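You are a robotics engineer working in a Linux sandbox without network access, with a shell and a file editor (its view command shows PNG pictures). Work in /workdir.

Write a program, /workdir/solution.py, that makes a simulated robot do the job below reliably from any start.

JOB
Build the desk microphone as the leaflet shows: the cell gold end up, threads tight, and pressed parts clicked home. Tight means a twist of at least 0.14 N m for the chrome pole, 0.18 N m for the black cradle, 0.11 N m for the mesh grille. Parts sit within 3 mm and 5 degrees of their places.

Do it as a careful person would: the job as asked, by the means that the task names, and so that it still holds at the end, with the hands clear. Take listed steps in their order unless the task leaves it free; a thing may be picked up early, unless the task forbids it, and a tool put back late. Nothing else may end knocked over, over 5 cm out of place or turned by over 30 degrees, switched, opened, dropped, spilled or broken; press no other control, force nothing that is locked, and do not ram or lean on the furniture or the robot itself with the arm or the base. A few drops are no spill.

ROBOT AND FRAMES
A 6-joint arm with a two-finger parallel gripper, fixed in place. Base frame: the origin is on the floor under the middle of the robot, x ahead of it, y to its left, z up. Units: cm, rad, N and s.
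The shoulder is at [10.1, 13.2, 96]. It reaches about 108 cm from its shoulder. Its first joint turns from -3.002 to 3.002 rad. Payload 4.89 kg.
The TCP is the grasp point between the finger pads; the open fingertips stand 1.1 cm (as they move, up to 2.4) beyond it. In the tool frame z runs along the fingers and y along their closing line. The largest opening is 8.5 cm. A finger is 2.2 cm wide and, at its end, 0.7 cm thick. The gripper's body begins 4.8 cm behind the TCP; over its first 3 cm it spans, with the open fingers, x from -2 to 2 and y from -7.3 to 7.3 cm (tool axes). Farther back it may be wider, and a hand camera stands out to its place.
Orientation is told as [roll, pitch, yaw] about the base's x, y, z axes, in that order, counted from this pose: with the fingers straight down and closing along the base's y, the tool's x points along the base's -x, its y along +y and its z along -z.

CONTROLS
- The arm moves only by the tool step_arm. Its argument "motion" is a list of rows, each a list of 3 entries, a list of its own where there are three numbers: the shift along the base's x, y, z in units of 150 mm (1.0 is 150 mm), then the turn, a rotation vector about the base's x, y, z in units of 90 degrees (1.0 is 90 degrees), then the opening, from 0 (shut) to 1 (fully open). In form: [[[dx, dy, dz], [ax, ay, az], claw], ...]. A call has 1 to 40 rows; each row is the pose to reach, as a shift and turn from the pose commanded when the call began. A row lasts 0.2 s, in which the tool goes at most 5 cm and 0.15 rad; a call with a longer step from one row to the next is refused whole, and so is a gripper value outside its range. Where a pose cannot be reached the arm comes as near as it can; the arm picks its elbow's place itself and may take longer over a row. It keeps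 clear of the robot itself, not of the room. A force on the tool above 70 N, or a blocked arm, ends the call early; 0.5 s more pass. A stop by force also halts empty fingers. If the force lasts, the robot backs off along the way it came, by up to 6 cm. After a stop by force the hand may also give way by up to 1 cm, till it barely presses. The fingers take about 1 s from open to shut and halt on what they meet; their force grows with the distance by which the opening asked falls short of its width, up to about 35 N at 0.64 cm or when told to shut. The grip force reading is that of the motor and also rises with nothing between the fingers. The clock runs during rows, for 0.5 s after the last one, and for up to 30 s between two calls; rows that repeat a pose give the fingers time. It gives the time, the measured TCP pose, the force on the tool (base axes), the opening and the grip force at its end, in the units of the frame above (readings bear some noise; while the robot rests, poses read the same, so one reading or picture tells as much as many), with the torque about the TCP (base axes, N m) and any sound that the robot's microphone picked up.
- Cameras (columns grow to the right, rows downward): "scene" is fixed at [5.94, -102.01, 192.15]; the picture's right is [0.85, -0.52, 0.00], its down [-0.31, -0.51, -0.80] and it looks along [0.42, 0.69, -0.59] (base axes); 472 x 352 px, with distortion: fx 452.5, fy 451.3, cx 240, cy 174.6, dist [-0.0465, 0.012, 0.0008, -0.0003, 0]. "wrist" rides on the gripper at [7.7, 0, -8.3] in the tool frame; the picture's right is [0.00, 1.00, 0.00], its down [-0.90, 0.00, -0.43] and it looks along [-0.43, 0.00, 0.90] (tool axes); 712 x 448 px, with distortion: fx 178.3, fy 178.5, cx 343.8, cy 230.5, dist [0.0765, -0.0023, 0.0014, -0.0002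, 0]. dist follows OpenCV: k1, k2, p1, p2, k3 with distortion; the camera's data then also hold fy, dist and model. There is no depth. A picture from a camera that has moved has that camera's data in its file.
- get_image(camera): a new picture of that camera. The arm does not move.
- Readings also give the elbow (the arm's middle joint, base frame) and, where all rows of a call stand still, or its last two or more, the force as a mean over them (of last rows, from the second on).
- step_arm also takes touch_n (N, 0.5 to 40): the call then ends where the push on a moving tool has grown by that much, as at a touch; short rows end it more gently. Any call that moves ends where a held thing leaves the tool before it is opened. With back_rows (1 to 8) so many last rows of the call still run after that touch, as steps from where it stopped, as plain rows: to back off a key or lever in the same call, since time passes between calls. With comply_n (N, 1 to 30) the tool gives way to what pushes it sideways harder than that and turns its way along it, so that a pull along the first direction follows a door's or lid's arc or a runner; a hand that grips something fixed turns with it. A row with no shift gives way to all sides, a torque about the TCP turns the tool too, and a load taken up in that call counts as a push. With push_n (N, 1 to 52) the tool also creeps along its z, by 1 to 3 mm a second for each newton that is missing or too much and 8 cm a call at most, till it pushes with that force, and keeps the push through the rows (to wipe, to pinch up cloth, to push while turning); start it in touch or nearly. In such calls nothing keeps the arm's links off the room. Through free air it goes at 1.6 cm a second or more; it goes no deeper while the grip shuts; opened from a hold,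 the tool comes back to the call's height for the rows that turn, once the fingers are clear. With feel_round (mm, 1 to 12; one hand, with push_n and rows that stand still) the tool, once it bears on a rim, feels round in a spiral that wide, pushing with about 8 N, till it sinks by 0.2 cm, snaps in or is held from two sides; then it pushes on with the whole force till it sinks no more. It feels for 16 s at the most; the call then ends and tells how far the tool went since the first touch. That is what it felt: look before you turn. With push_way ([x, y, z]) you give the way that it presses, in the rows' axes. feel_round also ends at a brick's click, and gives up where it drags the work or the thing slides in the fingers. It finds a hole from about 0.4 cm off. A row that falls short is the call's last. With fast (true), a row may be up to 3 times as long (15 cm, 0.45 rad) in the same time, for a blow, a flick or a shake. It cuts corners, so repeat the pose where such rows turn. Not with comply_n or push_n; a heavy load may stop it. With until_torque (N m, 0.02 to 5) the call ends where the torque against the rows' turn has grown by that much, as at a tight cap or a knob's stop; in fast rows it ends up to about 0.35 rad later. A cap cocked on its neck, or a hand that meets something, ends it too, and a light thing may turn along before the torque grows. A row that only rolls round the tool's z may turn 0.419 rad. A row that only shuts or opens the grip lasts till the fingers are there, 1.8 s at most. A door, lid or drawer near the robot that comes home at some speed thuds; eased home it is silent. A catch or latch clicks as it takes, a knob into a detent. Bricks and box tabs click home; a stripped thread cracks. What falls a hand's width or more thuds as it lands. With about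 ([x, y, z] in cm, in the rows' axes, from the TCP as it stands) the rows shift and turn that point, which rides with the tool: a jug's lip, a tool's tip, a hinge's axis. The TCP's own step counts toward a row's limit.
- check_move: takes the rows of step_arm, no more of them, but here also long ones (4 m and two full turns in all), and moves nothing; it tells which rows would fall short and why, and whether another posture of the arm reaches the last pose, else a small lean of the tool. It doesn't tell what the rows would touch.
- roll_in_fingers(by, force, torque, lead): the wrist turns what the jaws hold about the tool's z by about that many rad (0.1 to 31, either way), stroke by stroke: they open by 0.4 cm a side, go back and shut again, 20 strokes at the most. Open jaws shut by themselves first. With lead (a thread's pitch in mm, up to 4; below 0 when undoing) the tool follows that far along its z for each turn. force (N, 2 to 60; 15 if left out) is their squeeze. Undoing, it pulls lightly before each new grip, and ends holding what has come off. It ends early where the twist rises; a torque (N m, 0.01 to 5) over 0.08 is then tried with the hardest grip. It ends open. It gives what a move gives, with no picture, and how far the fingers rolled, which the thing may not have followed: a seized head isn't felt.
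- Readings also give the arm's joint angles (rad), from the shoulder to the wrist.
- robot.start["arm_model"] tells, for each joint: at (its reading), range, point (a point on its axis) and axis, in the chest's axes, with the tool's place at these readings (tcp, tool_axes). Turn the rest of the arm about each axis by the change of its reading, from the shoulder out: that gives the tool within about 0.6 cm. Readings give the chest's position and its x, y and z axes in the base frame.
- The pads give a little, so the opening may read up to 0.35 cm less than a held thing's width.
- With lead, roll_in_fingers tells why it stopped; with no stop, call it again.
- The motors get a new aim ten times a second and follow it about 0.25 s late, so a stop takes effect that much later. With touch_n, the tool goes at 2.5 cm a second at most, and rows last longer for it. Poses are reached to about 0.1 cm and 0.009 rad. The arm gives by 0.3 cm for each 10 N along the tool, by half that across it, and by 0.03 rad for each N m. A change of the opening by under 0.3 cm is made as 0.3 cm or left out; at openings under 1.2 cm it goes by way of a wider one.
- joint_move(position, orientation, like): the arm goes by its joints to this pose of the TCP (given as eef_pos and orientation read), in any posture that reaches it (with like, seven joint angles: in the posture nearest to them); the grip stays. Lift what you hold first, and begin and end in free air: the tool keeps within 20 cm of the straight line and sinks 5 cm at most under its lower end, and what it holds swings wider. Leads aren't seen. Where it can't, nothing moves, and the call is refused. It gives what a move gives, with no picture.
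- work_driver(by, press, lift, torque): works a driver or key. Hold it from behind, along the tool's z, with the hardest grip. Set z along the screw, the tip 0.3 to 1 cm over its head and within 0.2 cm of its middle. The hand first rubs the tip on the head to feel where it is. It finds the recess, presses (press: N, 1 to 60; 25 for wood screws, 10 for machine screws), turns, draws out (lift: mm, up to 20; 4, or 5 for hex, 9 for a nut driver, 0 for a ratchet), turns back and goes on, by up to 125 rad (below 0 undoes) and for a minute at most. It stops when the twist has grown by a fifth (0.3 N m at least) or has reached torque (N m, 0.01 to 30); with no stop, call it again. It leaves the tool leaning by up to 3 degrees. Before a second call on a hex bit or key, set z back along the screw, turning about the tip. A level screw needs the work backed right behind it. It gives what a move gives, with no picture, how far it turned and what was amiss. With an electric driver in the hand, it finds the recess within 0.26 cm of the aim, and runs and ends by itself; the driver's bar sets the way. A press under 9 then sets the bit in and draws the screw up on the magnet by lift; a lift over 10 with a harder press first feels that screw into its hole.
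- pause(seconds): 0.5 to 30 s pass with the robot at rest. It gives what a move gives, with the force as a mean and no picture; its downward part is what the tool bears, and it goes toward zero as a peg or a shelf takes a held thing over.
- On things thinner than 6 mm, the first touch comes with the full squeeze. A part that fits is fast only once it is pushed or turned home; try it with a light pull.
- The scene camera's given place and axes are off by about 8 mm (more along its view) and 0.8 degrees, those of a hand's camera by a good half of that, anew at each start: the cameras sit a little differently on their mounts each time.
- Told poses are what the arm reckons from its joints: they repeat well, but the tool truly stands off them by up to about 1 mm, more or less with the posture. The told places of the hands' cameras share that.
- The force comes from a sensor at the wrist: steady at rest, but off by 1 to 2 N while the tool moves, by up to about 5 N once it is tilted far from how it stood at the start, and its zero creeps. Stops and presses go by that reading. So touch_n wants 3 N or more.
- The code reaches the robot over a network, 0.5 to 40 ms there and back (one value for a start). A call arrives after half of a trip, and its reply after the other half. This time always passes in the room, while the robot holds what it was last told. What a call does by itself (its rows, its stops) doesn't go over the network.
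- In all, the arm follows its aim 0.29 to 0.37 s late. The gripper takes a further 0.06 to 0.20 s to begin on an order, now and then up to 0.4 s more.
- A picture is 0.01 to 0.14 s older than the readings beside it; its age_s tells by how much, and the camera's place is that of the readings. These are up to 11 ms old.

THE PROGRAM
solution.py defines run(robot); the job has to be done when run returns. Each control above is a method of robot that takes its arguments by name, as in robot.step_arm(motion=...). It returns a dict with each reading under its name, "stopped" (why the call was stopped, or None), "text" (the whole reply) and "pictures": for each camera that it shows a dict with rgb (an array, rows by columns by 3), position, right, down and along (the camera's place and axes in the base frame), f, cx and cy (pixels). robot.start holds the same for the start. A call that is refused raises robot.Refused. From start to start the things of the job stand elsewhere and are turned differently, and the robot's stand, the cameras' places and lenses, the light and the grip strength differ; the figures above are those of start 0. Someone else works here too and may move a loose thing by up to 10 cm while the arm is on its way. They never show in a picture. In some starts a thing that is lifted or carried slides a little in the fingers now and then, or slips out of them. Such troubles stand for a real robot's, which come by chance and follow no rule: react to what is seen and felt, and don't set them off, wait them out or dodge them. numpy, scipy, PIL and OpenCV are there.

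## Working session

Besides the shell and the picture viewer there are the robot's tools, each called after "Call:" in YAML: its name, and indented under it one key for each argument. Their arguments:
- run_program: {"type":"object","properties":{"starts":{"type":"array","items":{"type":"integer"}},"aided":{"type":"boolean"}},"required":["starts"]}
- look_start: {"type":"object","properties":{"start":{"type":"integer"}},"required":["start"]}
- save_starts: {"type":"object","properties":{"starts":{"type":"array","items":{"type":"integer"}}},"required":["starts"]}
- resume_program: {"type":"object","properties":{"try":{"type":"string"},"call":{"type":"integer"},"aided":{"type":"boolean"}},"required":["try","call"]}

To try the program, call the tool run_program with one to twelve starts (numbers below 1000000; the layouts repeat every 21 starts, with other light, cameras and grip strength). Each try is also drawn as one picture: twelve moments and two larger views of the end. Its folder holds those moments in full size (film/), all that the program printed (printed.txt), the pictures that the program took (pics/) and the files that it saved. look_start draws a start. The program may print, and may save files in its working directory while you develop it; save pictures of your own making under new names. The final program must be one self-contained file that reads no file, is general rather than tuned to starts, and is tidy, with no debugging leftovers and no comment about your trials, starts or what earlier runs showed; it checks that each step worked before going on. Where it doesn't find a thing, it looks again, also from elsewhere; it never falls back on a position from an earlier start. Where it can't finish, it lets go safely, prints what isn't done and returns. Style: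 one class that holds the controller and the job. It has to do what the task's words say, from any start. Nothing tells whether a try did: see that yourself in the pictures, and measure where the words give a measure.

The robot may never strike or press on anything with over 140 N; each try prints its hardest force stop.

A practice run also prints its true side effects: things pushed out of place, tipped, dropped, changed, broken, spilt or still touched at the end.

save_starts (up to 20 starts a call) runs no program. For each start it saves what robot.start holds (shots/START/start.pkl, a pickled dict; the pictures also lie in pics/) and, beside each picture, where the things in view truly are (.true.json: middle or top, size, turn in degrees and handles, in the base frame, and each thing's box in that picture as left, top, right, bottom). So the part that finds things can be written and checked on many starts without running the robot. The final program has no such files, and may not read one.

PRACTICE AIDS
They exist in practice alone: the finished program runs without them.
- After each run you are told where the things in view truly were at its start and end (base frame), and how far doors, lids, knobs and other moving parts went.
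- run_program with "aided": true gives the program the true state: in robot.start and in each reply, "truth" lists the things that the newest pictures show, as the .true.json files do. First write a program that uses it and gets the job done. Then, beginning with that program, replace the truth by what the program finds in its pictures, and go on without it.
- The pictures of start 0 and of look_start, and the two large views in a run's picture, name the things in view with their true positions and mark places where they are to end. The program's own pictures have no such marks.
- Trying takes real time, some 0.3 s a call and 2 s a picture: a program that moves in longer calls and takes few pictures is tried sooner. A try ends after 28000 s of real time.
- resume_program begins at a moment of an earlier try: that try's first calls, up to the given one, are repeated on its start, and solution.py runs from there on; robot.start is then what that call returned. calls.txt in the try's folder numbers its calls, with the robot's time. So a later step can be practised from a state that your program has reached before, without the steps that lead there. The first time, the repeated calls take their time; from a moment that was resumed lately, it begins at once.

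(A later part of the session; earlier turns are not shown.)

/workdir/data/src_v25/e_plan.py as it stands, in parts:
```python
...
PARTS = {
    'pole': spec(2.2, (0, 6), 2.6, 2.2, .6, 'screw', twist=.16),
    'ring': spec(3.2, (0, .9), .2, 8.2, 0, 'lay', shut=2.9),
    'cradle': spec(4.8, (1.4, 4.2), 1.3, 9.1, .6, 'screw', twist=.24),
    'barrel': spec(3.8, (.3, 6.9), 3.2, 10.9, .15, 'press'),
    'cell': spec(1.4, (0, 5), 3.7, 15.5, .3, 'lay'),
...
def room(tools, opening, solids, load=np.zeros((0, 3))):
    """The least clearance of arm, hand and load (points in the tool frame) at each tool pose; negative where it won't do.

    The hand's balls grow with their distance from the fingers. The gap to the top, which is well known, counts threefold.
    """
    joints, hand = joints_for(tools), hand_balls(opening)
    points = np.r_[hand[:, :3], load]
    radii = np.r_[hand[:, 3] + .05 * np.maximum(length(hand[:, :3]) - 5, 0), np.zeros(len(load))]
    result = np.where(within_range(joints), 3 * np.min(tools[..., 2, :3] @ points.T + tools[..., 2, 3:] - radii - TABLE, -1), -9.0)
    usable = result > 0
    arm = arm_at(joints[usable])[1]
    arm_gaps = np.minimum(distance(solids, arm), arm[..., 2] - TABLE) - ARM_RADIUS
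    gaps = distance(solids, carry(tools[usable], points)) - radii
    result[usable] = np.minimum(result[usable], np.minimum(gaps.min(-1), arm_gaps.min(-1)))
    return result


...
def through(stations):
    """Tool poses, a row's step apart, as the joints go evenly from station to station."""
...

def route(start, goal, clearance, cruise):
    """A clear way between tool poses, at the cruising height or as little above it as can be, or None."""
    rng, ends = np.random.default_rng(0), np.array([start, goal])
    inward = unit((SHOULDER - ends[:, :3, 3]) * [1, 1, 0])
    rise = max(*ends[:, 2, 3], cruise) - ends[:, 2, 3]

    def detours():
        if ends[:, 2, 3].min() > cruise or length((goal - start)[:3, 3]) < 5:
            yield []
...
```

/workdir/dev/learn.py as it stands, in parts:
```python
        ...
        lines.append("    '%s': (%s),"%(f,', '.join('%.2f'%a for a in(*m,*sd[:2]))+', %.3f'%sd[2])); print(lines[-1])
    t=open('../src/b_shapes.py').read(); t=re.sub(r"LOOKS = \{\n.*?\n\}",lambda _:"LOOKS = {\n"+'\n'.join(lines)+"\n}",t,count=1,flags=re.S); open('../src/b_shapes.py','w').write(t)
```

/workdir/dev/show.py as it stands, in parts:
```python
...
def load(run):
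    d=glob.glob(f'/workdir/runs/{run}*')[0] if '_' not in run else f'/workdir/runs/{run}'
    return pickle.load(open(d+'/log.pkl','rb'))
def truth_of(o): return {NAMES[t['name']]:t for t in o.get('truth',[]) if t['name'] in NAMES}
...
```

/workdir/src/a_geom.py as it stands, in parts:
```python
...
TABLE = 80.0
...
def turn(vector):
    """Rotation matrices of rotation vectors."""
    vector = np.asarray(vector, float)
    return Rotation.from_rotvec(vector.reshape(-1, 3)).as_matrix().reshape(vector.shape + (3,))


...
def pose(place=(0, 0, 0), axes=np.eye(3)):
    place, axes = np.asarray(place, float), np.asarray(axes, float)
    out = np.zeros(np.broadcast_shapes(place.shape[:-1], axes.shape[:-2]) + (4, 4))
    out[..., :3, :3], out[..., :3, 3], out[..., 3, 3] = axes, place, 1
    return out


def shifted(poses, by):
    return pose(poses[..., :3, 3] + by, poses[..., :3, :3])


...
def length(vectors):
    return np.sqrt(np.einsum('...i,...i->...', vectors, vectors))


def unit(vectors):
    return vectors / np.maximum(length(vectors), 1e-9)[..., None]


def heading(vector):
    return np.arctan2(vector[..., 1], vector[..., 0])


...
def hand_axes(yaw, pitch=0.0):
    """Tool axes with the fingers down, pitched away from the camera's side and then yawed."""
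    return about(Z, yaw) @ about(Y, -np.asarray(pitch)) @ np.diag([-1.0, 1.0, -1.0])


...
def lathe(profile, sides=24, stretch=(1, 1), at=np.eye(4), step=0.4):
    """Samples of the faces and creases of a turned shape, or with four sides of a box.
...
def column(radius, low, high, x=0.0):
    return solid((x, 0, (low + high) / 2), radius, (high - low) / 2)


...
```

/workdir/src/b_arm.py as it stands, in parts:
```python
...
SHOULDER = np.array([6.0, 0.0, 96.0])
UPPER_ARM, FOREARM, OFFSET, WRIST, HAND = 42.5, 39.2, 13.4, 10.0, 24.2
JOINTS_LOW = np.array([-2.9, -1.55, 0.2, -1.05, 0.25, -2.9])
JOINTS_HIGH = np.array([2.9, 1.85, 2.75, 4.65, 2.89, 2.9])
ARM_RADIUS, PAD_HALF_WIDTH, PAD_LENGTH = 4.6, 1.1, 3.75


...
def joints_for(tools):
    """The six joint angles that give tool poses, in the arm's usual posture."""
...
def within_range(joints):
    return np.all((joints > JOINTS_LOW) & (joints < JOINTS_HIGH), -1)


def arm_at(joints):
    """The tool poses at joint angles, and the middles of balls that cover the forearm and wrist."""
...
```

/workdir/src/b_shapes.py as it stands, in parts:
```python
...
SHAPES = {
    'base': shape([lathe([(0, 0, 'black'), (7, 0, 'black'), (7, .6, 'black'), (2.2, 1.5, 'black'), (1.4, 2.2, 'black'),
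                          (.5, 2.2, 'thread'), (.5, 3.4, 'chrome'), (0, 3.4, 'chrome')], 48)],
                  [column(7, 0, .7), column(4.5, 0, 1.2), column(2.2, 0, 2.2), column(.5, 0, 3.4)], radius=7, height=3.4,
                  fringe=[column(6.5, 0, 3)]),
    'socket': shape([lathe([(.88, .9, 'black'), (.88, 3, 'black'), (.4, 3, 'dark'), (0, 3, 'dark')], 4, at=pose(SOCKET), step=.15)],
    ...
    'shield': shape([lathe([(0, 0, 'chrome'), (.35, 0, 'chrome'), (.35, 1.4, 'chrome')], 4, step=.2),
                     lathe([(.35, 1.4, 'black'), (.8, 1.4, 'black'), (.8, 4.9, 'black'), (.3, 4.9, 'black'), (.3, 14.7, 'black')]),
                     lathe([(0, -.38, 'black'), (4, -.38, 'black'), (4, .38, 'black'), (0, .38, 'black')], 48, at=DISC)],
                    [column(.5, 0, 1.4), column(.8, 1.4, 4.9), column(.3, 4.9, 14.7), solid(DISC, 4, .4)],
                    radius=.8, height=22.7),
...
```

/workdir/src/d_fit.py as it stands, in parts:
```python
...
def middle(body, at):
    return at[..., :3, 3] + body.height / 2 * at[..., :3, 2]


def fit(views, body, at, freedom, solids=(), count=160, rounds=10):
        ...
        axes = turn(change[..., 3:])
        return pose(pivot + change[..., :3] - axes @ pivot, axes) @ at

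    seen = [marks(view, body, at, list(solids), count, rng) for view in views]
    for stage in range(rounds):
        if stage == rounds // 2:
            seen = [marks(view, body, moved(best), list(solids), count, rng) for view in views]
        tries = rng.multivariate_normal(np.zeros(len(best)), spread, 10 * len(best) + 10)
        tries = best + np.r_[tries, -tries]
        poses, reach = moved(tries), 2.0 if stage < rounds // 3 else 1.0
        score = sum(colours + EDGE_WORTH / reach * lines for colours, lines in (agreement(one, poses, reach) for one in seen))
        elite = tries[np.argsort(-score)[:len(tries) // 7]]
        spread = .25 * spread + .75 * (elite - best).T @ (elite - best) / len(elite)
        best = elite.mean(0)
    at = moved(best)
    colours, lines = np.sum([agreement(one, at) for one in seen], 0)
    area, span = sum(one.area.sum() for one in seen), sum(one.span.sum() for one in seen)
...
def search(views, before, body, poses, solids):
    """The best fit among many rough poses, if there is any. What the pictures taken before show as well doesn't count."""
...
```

```bash
cd /workdir/dev; for r in 40 43 46 47 49 50 51; do OMP_NUM_THREADS=1 python show.py 026_start$r "offer/refit" | cut -c1-200 | awk -v r=$r '{$1="";print r,$0}' | sed 's/offer.refit FIT base//; s/tilt 0//; s/0.0deg//' ; done
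```

```text
40  (pole)/ moved [-0.9 -0.4 0. ]  err [ 0.1 -0.6 0. ]  col 2.69 lin 0.47 area 9682
40  (ring)/ moved [ 0.2 -0.4 0. ]  err [1.2 0.6 0. ]  col 2.65 lin 0.49 area 6807
40  (cradle)/ moved [ 0.2 -0.8 0. ]  err [0.5 0. 0. ]  col 2.77 lin 0.45 area 6471
40  (barrel)/ moved [1.1 0.7 0. ]  err [1.6 1.1 0. ]  col 2.98 lin 0.53 area 3621
40  (cell)/ moved [0.1 1.3 0. ]  err [1.2 1.5 0. ]  col 2.71 lin 0.53 area 2397
40  (capsule)/ moved [0.6 1.3 0. ]  err [1.2 1.3 0. ]  col 2.99 lin 0.53 area 2823
40  (capsule)/ moved [2.1 1.8 0. ]  err [1.8 1.7 0. ]  col 2.80 lin 0.51 area 2852
40  (grille)/ moved [0.2 0.7 0. ]  err [0.6 0.2 0. ]  col 2.93 lin 0.49 area 3013
43  (pole)/ moved [ 0.4 -0.8 0. ]  err [ 1. -0.5 0. ]  col 2.58 lin 0.42 area 10631
43  (ring)/ moved [ 1.4 -1.3 0. ]  err [ 2.2 -1.6 0. ]  col 2.53 lin 0.39 area 7126
43  (cradle)/ moved [ 0.8 -1.3 0. ]  err [ 1.6 -1.9 0. ]  col 2.70 lin 0.42 area 6260
43  (barrel)/ moved [0.5 0.3 0. ]  err [1.3 0.3 0. ]  col 2.87 lin 0.49 area 4187
43  (cell)/ moved [-0.9 0.4 0. ]  err [0.7 0.3 0. ]  col 2.77 lin 0.47 area 2777
43  (capsule)/ moved [0.5 0.4 0. ]  err [1.1 0.3 0. ]  col 2.84 lin 0.47 area 3168
43  (grille)/ moved [0.2 0.4 0. ]  err [0.6 0.3 0. ]  col 2.80 lin 0.47 area 2770
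43  (shield)/ moved [-0.2 0.6 0. ]  err [0.9 0.3 0. ]  col 2.89 lin 0.46 area 7563
43  (shield)/ moved [0.1 2. 0. ]  err [0.5 0.8 0. ]  col 2.89 lin 0.47 area 7101
43  (shield)/ moved [0.2 2.3 0. ]  err [0.9 1. 0. ]  col 2.86 lin 0.46 area 7003
46  (pole)/ moved [-0.4 -1. 0. ]  err [-1.3 -1.3 0. ]  col 2.79 lin 0.45 area 9151
46  (ring)/ moved [-0.7 0. 0. ]  err [-1.3 -0.4 0. ]  col 2.70 lin 0.45 area 6888
46  (cradle)/ moved [-0.4 0.2 0. ]  err [-1.6 0.1 0. ]  col 2.80 lin 0.44 area 6347
46  (barrel)/ moved [0.5 1.7 0. ]  err [0.1 0.5 0. ]  col 2.84 lin 0.49 area 3431
46  (cell)/ moved [-0.3 0.9 0. ]  err [-0.6 -0.8 0. ]  col 2.87 lin 0.50 area 2554
46  (capsule)/ moved [0.5 1.2 0. ]  err [-0.5 -0.2 0. ]  col 2.90 lin 0.50 area 2658
46  (capsule)/ moved [-0.5 2. 0. ]  err [-0.5 0.5 0. ]  col 2.84 lin 0.49 area 2527
46  (capsule)/ moved [0.3 1.1 0. ]  err [-1.3 -0.2 0. ]  col 2.83 lin 0.50 area 2550
46  (grille)/ moved [-1. 0.5 0. ]  err [-1.9 0.7 0. ]  col 2.98 lin 0.49 area 2921
47  (pole)/ moved [ 0.2 -0.1 0. ]  err [0.3 0.5 0. ]  col 2.62 lin 0.40 area 9522
49  (pole)/ moved [ 2.5 -0.3 0. ]  err [ 2.8 -1.3 0. ]  col 2.75 lin 0.40 area 10091
49  (ring)/ moved [2.8 3.4 0. ]  err [3.3 2.3 0. ]  col 2.39 lin 0.31 area 7310
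49  (cradle)/ moved [ 0.5 -0.5 0. ]  err [ 0.4 -1.3 0. ]  col 2.77 lin 0.44 area 6582
49  (barrel)/ moved [ 0.1 -0.3 0. ]  err [ 0.5 -1.4 0. ]  col 2.87 lin 0.51 area 3834
50  (pole)/ moved [-0.1 -1.3 0. ]  err [-0.3 -1.8 0. ]  col 2.77 lin 0.45 area 10267
50  (ring)/ moved [-0.6 0.8 0. ]  err [-0.9 1.2 0. ]  col 2.55 lin 0.45 area 7290
50  (cradle)/ moved [-2.1 -0.8 0. ]  err [-1.9 -1. 0. ]  col 2.76 lin 0.44 area 6163
50  (barrel)/ moved [-0.1 -0.5 0. ]  err [-0.1 -0.6 0. ]  col 2.85 lin 0.51 area 4380
50  (cell)/ moved [-0.2 -0.2 0. ]  err [-0.2 -0.6 0. ]  col 2.79 lin 0.50 area 2812
50  (capsule)/ moved [ 0.4 -0. 0. ]  err [ 0.8 -0.1 0. ]  col 2.88 lin 0.51 area 3378
50  (grille)/ moved [ 0.1 -0.4 0. ]  err [ 0.3 -0.5 0. ]  col 2.94 lin 0.48 area 2645
50  (shield)/ moved [0.4 0.7 0. ]  err [0.5 0.1 0. ]  col 2.87 lin 0.47 area 6888
51  (pole)/ moved [-1.2 -1.8 0. ]  err [ 0.1 -0.3 0. ]  col 2.80 lin 0.42 area 9305
51  (ring)/ moved [0.2 0.7 0. ]  err [1.5 2.5 0. ]  col 2.61 lin 0.46 area 6105
51  (cradle)/ moved [-0.6 -1.2 0. ]  err [0.4 0.6 0. ]  col 2.84 lin 0.44 area 5895
51  (barrel)/ moved [1.1 0.7 0. ]  err [1.3 1.5 0. ]  col 2.84 lin 0.51 area 3654
51  (barrel)/ moved [1.4 0.4 0. ]  err [1.3 1.3 0. ]  col 2.84 lin 0.50 area 3645
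51  (cell)/ moved [0.3 2.1 0. ]  err [0.1 1.8 0. ]  col 2.82 lin 0.49 area 2658
51  (capsule)/ moved [-0. -0. 0.]  err [0.3 0.6 0. ]  col 2.87 lin 0.51 area 3095
51  (grille)/ moved [1.4 1.7 0. ]  err [1.4 1.3 0. ]  col 2.97 lin 0.49 area 2758
51  (shield)/ moved [1.3 0.8 0. ]  err [2.4 1.6 0. ]  col 2.83 lin 0.45 area 5993
```

```bash
cd /workdir/dev; cat > t34.py <<'E'
from show import *
import collections
R=collections.defaultdict(list)
for d in sorted(glob.glob('/workdir/runs/026*')):
    run=os.path.basename(d); T={}; k=0
    for n,kw,o,w,st in load(run):
        if n in('get_image','step_arm'): k+=1
        if n=='get_image': T=truth_of(o)
        if n=='fit' and 'confirm' in w:
            nm=kw['name']; b=SHAPES[nm]; t=T.get(nm); e=10*length((middle(b,o['at'])-t['centre'])[:2]) if t else 99; g=10*length((middle(b,kw['guess'])-t['centre'])[:2]) if t else 99
            R[nm,abs(o['at'][2,2])>.9].append((o['colour'],o['lines'],e,g))
            if o['colour']<.8 or o['lines']<.3 or e>3: print(run,k,nm,'up' if abs(o['at'][2,2])>.9 else 'ly','col %.2f lin %.2f area %.0f err %.1f (guess %.1f)'%(o['colour'],o['lines'],o['area'],e,g),t and t['tilt'])
for k,v in R.items(): print(k,len(v),np.round(np.percentile(v,[10,50,90],axis=0),2).T.tolist())
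E
OMP_NUM_THREADS=1 python t34.py
```

```text
026_start40 28 pole ly col 2.28 lin 0.42 area 910 err 7.1 (guess 0.7) 90
026_start40 257 barrel ly col 1.92 lin 0.32 area 3557 err 3.2 (guess 0.7) 90
026_start40 272 barrel ly col 1.18 lin 0.42 area 3114 err 4.5 (guess 0.6) 90
026_start43 375 grille ly col 2.54 lin 0.37 area 2310 err 6.6 (guess 0.8) 90
026_start43 482 shield up col 1.71 lin 0.50 area 2268 err 14.5 (guess 0.8) 0
026_start43 551 shield up col 1.85 lin 0.50 area 2162 err 16.9 (guess 0.7) 0
026_start43 620 shield up col 1.56 lin 0.49 area 2187 err 7.9 (guess 1.8) 0
026_start45 125 pole up col -0.04 lin 0.37 area 489 err 5.5 (guess 1.9) 0
026_start46 424 grille ly col -0.13 lin 0.18 area 2036 err 124.5 (guess 93.8) 90
026_start46 564 shield up col 2.02 lin 0.44 area 2150 err 22.2 (guess 0.6) 0
026_start49 133 ring up col -3.00 lin 0.15 area 1180 err 95.2 (guess 77.1) 0
026_start49 290 barrel ly col 0.75 lin 0.46 area 3372 err 0.8 (guess 3.2) 90
026_start50 110 ring up col -1.11 lin 0.18 area 985 err 16.7 (guess 55.4) 0
026_start51 259 barrel ly col 1.60 lin 0.41 area 3215 err 3.4 (guess 4.3) 90
('pole', np.False_) 16 [[1.88, 2.63, 2.67], [0.38, 0.42, 0.49], [0.43, 1.02, 2.1], [0.56, 1.35, 1.97]]
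('pole', np.True_) 13 [[1.09, 1.76, 2.23], [0.34, 0.37, 0.44], [0.25, 0.99, 2.48], [0.38, 1.09, 1.4]]
('ring', np.True_) 10 [[-1.3, 2.96, 2.99], [0.18, 0.54, 0.58], [0.9, 1.58, 24.55], [0.62, 0.85, 57.6]]
('cradle', np.True_) 6 [[2.8, 2.84, 2.91], [0.39, 0.45, 0.47], [1.37, 1.75, 2.04], [0.51, 0.97, 1.64]]
('barrel', np.False_) 9 [[1.09, 2.03, 2.17], [0.38, 0.42, 0.44], [1.0, 1.56, 3.6], [0.56, 1.12, 4.84]]
('barrel', np.True_) 7 [[1.23, 1.31, 1.54], [0.42, 0.44, 0.46], [0.6, 0.95, 1.62], [0.42, 0.88, 2.2]]
('cell', np.True_) 10 [[2.85, 2.91, 2.95], [0.46, 0.54, 0.57], [0.5, 1.19, 1.6], [0.4, 1.04, 1.32]]
('capsule', np.True_) 8 [[1.6, 1.71, 2.07], [0.51, 0.52, 0.61], [0.94, 1.52, 1.98], [0.31, 0.8, 1.55]]
('grille', np.False_) 8 [[1.01, 2.24, 2.52], [0.31, 0.42, 0.45], [1.84, 2.46, 41.93], [0.6, 1.28, 30.97]]
('grille', np.True_) 5 [[2.2, 2.26, 2.53], [0.36, 0.41, 0.45], [1.62, 1.87, 2.22], [0.51, 0.55, 0.62]]
('shield', np.True_) 12 [[1.58, 2.12, 2.52], [0.48, 0.5, 0.54], [0.63, 1.44, 16.62], [0.45, 0.7, 1.28]]
```

```bash
cd /workdir/dev; ls ../runs/026_start50; cat > t35.py <<'E'
from show import *
for d in sorted(glob.glob('/workdir/runs/02[56]*')):
    run=os.path.basename(d); prev=None
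    try: log=load(run)
    except Exception: continue
    for i,(n,kw,o,w,st) in enumerate(log):
        if n!='step_arm': continue
        if 'until_torque' in kw and (o['stopped'] or abs(o['wrist_torque'][2])>.07):
            m=re.search(r'row (\d+)',o['stopped'] or ''); r=int(m.group(1)) if m else len(kw['motion'])
            asked=-kw['motion'][r-1][1][2]*np.pi/2
            print(run,w[0][9:],'asked %.2f done %.2f'%(asked,o['joint angles'][-1]-prev['joint angles'][-1]),'T',o['wrist_torque'],'before',prev['wrist_torque'][2],'F',o['contact_force'],'g',o['grip_force'],(o['stopped'] or '')[:90])
        prev=o
E
OMP_NUM_THREADS=1 python t35.py
```

```text
calls.txt
film
film.png
log.pkl
pics
printed.txt
solution.py
025_start4 pole) asked 0.70 done 0.62 T [0.05, 0.02, -0.19] before 0.0 F [0.4, 0.3, 1.5] g 38.6 stopped in row 10: the torque grew by the amount asked; the commanded pose is now the meas
025_start4 cradle) asked 1.40 done 1.28 T [0.1, 0.05, -0.24] before 0.02 F [1.3, -0.8, 0.2] g 37.5 stopped in row 20: the torque grew by the amount asked; the commanded pose is now the meas
025_start4 grille) asked 1.89 done 1.86 T [0.01, 0.07, -0.15] before -0.03 F [1.7, 0.2, 0.2] g 38.0 stopped in row 28: the torque grew by the amount asked; the commanded pose is now the meas
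026_start40 pole) asked 0.76 done 0.65 T [0.01, -0.05, -0.17] before 0.03 F [-0.6, 0.9, 0.9] g 44.2 stopped in row 11: the torque grew by the amount asked; the commanded pose is now the meas
026_start40 cradle) asked 1.45 done 1.27 T [-0.01, -0.06, -0.22] before 0.05 F [-0.3, -0.2, 0.8] g 42.1 stopped in row 21: the torque grew by the amount asked; the commanded pose is now the meas
026_start41 pole) asked 0.76 done 0.70 T [-0.07, -0.07, -0.19] before 0.03 F [-0.3, 0.3, 0.8] g 43.6 stopped in row 11: the torque grew by the amount asked; the commanded pose is now the meas
026_start43 pole) asked 0.70 done 0.64 T [-0.06, -0.03, -0.18] before 0.01 F [0.4, 0.5, 1.0] g 43.6 stopped in row 10: the torque grew by the amount asked; the commanded pose is now the meas
026_start43 cradle) asked 1.61 done 1.53 T [-0.21, 0.07, -0.27] before 0.01 F [1.1, 1.7, 0.3] g 42.0 stopped in row 23: the torque grew by the amount asked; the commanded pose is now the meas
026_start43 grille) asked 1.89 done 1.84 T [-0.02, 0.08, -0.17] before -0.03 F [1.8, 0.1, 0.4] g 41.8 stopped in row 27: the torque grew by the amount asked; the commanded pose is now the meas
026_start46 pole) asked 0.76 done 0.71 T [-0.17, 0.12, -0.15] before 0.06 F [1.9, 0.9, 1.0] g 26.8 stopped in row 11: the torque grew by the amount asked; the commanded pose is now the meas
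026_start46 cradle) asked 1.33 done 1.19 T [-0.04, 0.02, -0.24] before 0.04 F [0.1, -0.5, 1.2] g 26.0 stopped in row 19: the torque grew by the amount asked; the commanded pose is now the meas
026_start46 grille) asked 1.87 done 1.83 T [-0.01, -0.07, -0.14] before 0.0 F [-0.3, 0.9, 0.3] g 26.1 stopped in row 27: the torque grew by the amount asked; the commanded pose is now the meas
026_start49 pole) asked 0.70 done 0.65 T [-0.05, 0.02, -0.17] before 0.02 F [0.1, 0.5, 0.3] g 33.5 stopped in row 10: the torque grew by the amount asked; the commanded pose is now the meas
026_start49 cradle) asked 1.19 done 1.12 T [-0.07, 0.0, -0.21] before 0.01 F [0.1, 0.4, 0.8] g 33.7 stopped in row 17: the torque grew by the amount asked; the commanded pose is now the meas
026_start50 pole) asked 0.77 done 0.69 T [-0.05, 0.02, -0.22] before 0.0 F [0.1, 0.6, 1.0] g 30.9 stopped in row 11: the torque grew by the amount asked; the commanded pose is now the meas
026_start50 cradle) asked 1.47 done 1.38 T [-0.05, -0.04, -0.21] before 0.0 F [-0.1, 0.4, 1.4] g 29.9 stopped in row 21: the torque grew by the amount asked; the commanded pose is now the meas
026_start50 grille) asked 1.89 done 1.87 T [-0.03, 0.14, -0.16] before -0.04 F [1.2, 0.2, 2.1] g 29.7 stopped in row 28: the torque grew by the amount asked; the commanded pose is now the meas
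026_start51 pole) asked 0.84 done 0.79 T [0.08, -0.06, -0.19] before 0.04 F [-0.2, -0.6, 0.3] g 29.0 stopped in row 12: the torque grew by the amount asked; the commanded pose is now the meas
026_start51 cradle) asked 1.26 done 1.21 T [0.04, -0.1, -0.25] before 0.03 F [-1.5, 0.0, 0.6] g 28.6 stopped in row 18: the torque grew by the amount asked; the commanded pose is now the meas
026_start51 grille) asked 1.89 done 1.84 T [0.03, -0.07, -0.14] before 0.01 F [-0.7, 0.6, 0.6] g 28.6 stopped in row 27: the torque grew by the amount asked; the commanded pose is now the meas
```

```bash
cd /workdir/dev; ls ../shots | tr '\n' ' '; cat > t36.py <<'E'
from show import *
rows={}
for d in sorted(glob.glob('/workdir/runs/0*')):
    run=os.path.basename(d); s=int(run.split('start')[1])
    if s in rows or not os.path.exists(d+'/log.pkl'): continue
    log=pickle.load(open(d+'/log.pkl','rb')); T={}
    for l in log:
        o=l[2]
        if isinstance(o,dict) and 'truth' in o:
            for k,v in truth_of(o).items(): T.setdefault(k,v)
    if 'base' not in T: continue
    def top(c):
        z=np.arange(85,130,.25); P=pose(np.c_[0*z+c[0],0*z+c[1],z],hand_axes(heading(np.array(c)-SHOULDER)+np.zeros(len(z))))
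        ok=within_range(joints_for(P)); return z[ok].max()-80 if ok.any() else 0
    st=log[0][2]; rows[s]=1
    print(s,s%21,st.get('chest position'),'base',T['base']['centre'][:2],'top',top(T['base']['centre']),'shield',T['shield']['centre'][:2],top(T['shield']['centre']),'min part',min((top(T[n]['centre']),n) for n in PARTS if n in T))
E
OMP_NUM_THREADS=1 python t36.py
```

```text
0 1 10 11 12 13 14 15 16 17 18 19 2 20 21 22 23 24 25 26 27 28 29 3 30 31 32 33 34 35 36 37 38 39 4 5 6 7 8 9 17 17 [0.0, 0.0, 96.01] base [47.6, 63.9] top 40.5 shield [69.4, 46.7] 36.75 min part (np.float64(17.25), 'barrel')
0 0 [0.01, 0.0, 96.01] base [78.6, 12.9] top 43.75 shield [76.3, -9.8] 46.75 min part (np.float64(13.25), 'barrel')
1 1 [-0.0, -0.01, 95.98] base [82.6, 10.0] top 39.0 shield [82.8, -18.7] 36.5 min part (np.float64(19.75), 'pole')
2 2 [-0.01, 0.01, 95.98] base [79.8, 6.3] top 43.25 shield [76.6, -22.6] 43.25 min part (np.float64(13.75), 'pole')
3 3 [0.01, 0.01, 96.01] base [78.6, 15.8] top 43.0 shield [78.5, -17.4] 42.75 min part (np.float64(29.25), 'barrel')
4 4 [0.0, 0.01, 95.98] base [84.7, 16.6] top 34.25 shield [78.8, -16.2] 42.5 min part (np.float64(14.25), 'cradle')
5 5 [0.0, -0.0, 96.0] base [83.0, 17.3] top 36.5 shield [81.6, -9.0] 40.5 min part (np.float64(9.25), 'barrel')
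6 6 [0.02, -0.0, 96.01] base [79.7, 20.7] top 40.0 shield [78.7, -9.7] 44.0 min part (np.float64(6.0), 'cradle')
7 7 [0.01, 0.01, 96.0] base [88.0, 11.9] top 29.75 shield [84.8, -15.6] 34.25 min part (0, 'barrel')
8 8 [-0.01, 0.01, 96.01] base [79.6, 3.2] top 43.75 shield [78.9, -28.1] 37.75 min part (np.float64(26.75), 'barrel')
9 9 [0.02, 0.0, 96.0] base [84.4, 10.0] top 36.5 shield [84.8, -13.1] 35.0 min part (np.float64(10.25), 'cradle')
10 10 [-0.0, -0.0, 96.01] base [81.7, 15.3] top 39.0 shield [83.0, -17.3] 36.5 min part (0, 'cell')
11 11 [0.0, -0.0, 96.0] base [78.2, 10.6] top 44.5 shield [77.9, -17.7] 43.25 min part (np.float64(29.25), 'grille')
12 12 [0.01, -0.01, 95.99] base [78.8, 9.8] top 44.0 shield [74.0, -23.0] 46.0 min part (np.float64(29.5), 'barrel')
13 13 [0.0, -0.0, 96.03] base [80.4, 16.4] top 40.5 shield [73.9, -9.2] 49.5 min part (np.float64(15.75), 'barrel')
14 14 [-0.02, 0.0, 96.0] base [83.0, 7.5] top 38.75 shield [78.7, -22.7] 40.5 min part (np.float64(22.0), 'grille')
15 15 [0.01, -0.0, 96.01] base [80.9, 6.4] top 41.75 shield [74.1, -16.8] 47.75 min part (np.float64(16.75), 'cell')
16 16 [0.0, 0.01, 96.0] base [89.0, 5.5] top 29.25 shield [83.6, -26.1] 31.75 min part (np.float64(8.25), 'barrel')
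18 18 [-0.01, -0.0, 95.99] base [89.0, 12.6] top 27.75 shield [87.8, -13.7] 29.75 min part (0, 'grille')
19 19 [-0.01, 0.01, 96.01] base [89.6, 11.0] top 27.0 shield [88.6, -19.1] 26.0 min part (np.float64(6.75), 'grille')
20 20 [0.02, 0.01, 96.01] base [80.2, 16.9] top 40.5 shield [78.7, -5.9] 44.5 min part (np.float64(29.5), 'grille')
40 19 [-0.01, 0.01, 96.01] base [89.6, 11.0] top 27.0 shield [88.6, -19.1] 26.0 min part (np.float64(6.75), 'grille')
41 20 [0.0, 0.02, 96.0] base [80.1, 16.9] top 40.75 shield [78.7, -5.9] 44.5 min part (np.float64(29.25), 'grille')
42 0 [-0.01, 0.02, 96.0] base [78.6, 12.9] top 43.75 shield [76.3, -9.8] 46.75 min part (np.float64(13.25), 'barrel')
43 1 [0.0, 0.01, 96.01] base [82.6, 10.0] top 39.0 shield [82.8, -18.7] 36.5 min part (np.float64(19.75), 'pole')
44 2 [-0.0, 0.0, 96.0] base [79.8, 6.3] top 43.25 shield [76.6, -22.6] 43.25 min part (np.float64(13.75), 'pole')
45 3 [-0.02, -0.01, 96.02] base [78.6, 15.8] top 43.0 shield [78.5, -17.4] 42.75 min part (np.float64(29.25), 'barrel')
46 4 [-0.01, -0.01, 95.99] base [84.7, 16.7] top 34.25 shield [78.8, -16.2] 42.5 min part (np.float64(14.25), 'cradle')
47 5 [0.01, -0.0, 95.99] base [83.0, 17.3] top 36.5 shield [81.6, -9.0] 40.5 min part (np.float64(9.25), 'barrel')
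48 6 [-0.01, -0.01, 95.99] base [79.7, 20.7] top 40.0 shield [78.7, -9.7] 44.0 min part (np.float64(6.0), 'cradle')
49 7 [-0.01, -0.01, 96.01] base [88.0, 11.9] top 29.75 shield [84.8, -15.6] 34.25 min part (0, 'barrel')
50 8 [-0.0, -0.01, 96.0] base [79.6, 3.2] top 43.75 shield [78.9, -28.1] 37.75 min part (np.float64(26.75), 'barrel')
51 9 [0.0, 0.0, 96.0] base [84.4, 10.0] top 36.5 shield [84.8, -13.1] 35.0 min part (np.float64(10.25), 'cradle')
```

```bash
cd /workdir; cp -r src data/src_v26; python - <<'E'
import re
def sub(path, old, new, count=1):
    s=open(path).read(); assert s.count(old)>=1, (path, old); open(path,'w').write(s.replace(old,new) if count==0 else s.replace(old,new,count))
# arm
sub('src/b_arm.py','''JOINTS_LOW = np.array([-2.9, -1.55, 0.2, -1.05, 0.25, -2.9])
JOINTS_HIGH = np.array([2.9, 1.85, 2.75, 4.65, 2.89, 2.9])
ARM_RADIUS, PAD_HALF_WIDTH, PAD_LENGTH = 4.6, 1.1, 3.75
''','''# Within these joint angles the hand keeps clear of the forearm.
JOINTS_LOW = np.array([-2.9, -1.55, 0.2, 0.45, 0.25, -2.9])
JOINTS_HIGH = np.array([2.9, 1.85, 2.75, 4.1, 2.48, 2.9])
ARM_RADII = np.r_[5.8, 5.2, [4.6] * 5, 6.4, 5.8, [4.6] * 3, 5.6, [4.6] * 3, 5.6, [4.6] * 4]
PAD_HALF_WIDTH, PAD_LENGTH = 1.1, 3.75
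''')
sub('src/e_plan.py','arm[..., 2] - TABLE) - ARM_RADIUS','arm[..., 2] - TABLE) - ARM_RADII')
# shield model
sub('src/b_shapes.py',"lathe([(.35, 1.4, 'black'), (.8, 1.4, 'black'), (.8, 4.9, 'black'), (.3, 4.9, 'black'), (.3, 14.7, 'black')])","lathe([(.35, 1.4, 'black'), (.8, 1.4, 'black'), (.8, 4.4, 'black'), (.28, 4.9, 'black'), (.28, 14.7, 'black')])")
sub('src/b_shapes.py',"column(.8, 1.4, 4.9), column(.3, 4.9, 14.7)","column(.8, 1.4, 4.5), column(.3, 4.5, 14.7)")
# bounded fit
sub('src/d_fit.py',"tries = best + np.r_[tries, -tries]","tries = np.clip(best + np.r_[tries, -tries], -4, 4)")
# route
s=open('src/e_plan.py').read(); i=s.index('def route(')
s=s[:i]+'''def way_out(tool, clearance, rng):
    """Joint angles along a way up from between things, each step to where there is most room."""
    stations = []
    for _ in range(24):
        steps = rng.normal(size=(80, 6))
        tries = pose(tool[:3, 3] + .6 * steps[:, :3] + Z, turn(steps[:, 3:] * [.04, .04, .07]) @ tool[:3, :3])
        tool = tries[np.argmax(np.minimum(clearance(tries), 4) + .15 * steps[:, 2] - .03 * length(steps) ** 2)]
        stations.append(joints_for(tool))
    return stations


def route(start, goal, clearance, cruise, rng):
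    """A clear way between tool poses, at the cruising height or as little above it as can be, or None."""
    ends = np.array([start, goal])
    inward = unit((SHOULDER - ends[:, :3, 3]) * [1, 1, 0])
    rise = max(*ends[:, 2, 3], cruise) - ends[:, 2, 3]

    def plain_ways():
        if ends[:, 2, 3].min() > cruise or length((goal - start)[:3, 3]) < 5:
            yield []
        for back, up in sorted(product((0, 6, 14, 24), (0, 3, 7, 12, 18, 25, 32)), key=lambda way: 2 * way[0] + way[1]):
            yield joints_for(shifted(ends, np.outer(rise + up, Z) + back * inward))
        yield []

    def winding_ways():
        outs = [way_out(end, clearance, rng) for end in ends]
        for first, second in sorted(product((2, 5, 10, 16, 24), repeat=2), key=sum):
            yield outs[0][:first] + outs[1][:second][::-1]
        for back, up in product((8, 20), (0, 12)):
            between = shifted(arm_at(np.array([outs[0][-1], outs[1][-1]]))[0], up * Z + back * inward)
            yield outs[0] + list(joints_for(between)) + outs[1][::-1]

    at_ends, best, best_gap = clearance(ends), None, 0
    for ways in (plain_ways, winding_ways, winding_ways, winding_ways):
        for stations in ways():
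            if not all(map(within_range, stations)):
                continue
            poses = through([joints_for(start), *stations, joints_for(goal)])
            away = length(poses[:, None, :3, 3] - ends[:, :3, 3])
            gaps, ramp = clearance(poses), np.min(at_ends + .2 * away, 1) - .25
            if np.all(gaps > np.minimum(ramp, 2)):
                return poses
            if np.min(gaps - np.minimum(ramp, .4)) + 1e-3 * np.minimum(gaps, 2).mean() > best_gap:
                best, best_gap = poses, np.min(gaps - np.minimum(ramp, .4)) + 1e-3 * np.minimum(gaps, 2).mean()
        if best is not None and ways is winding_ways:
            break
    return best
'''
open('src/e_plan.py','w').write(s)
E
```

```text
(no output)
```

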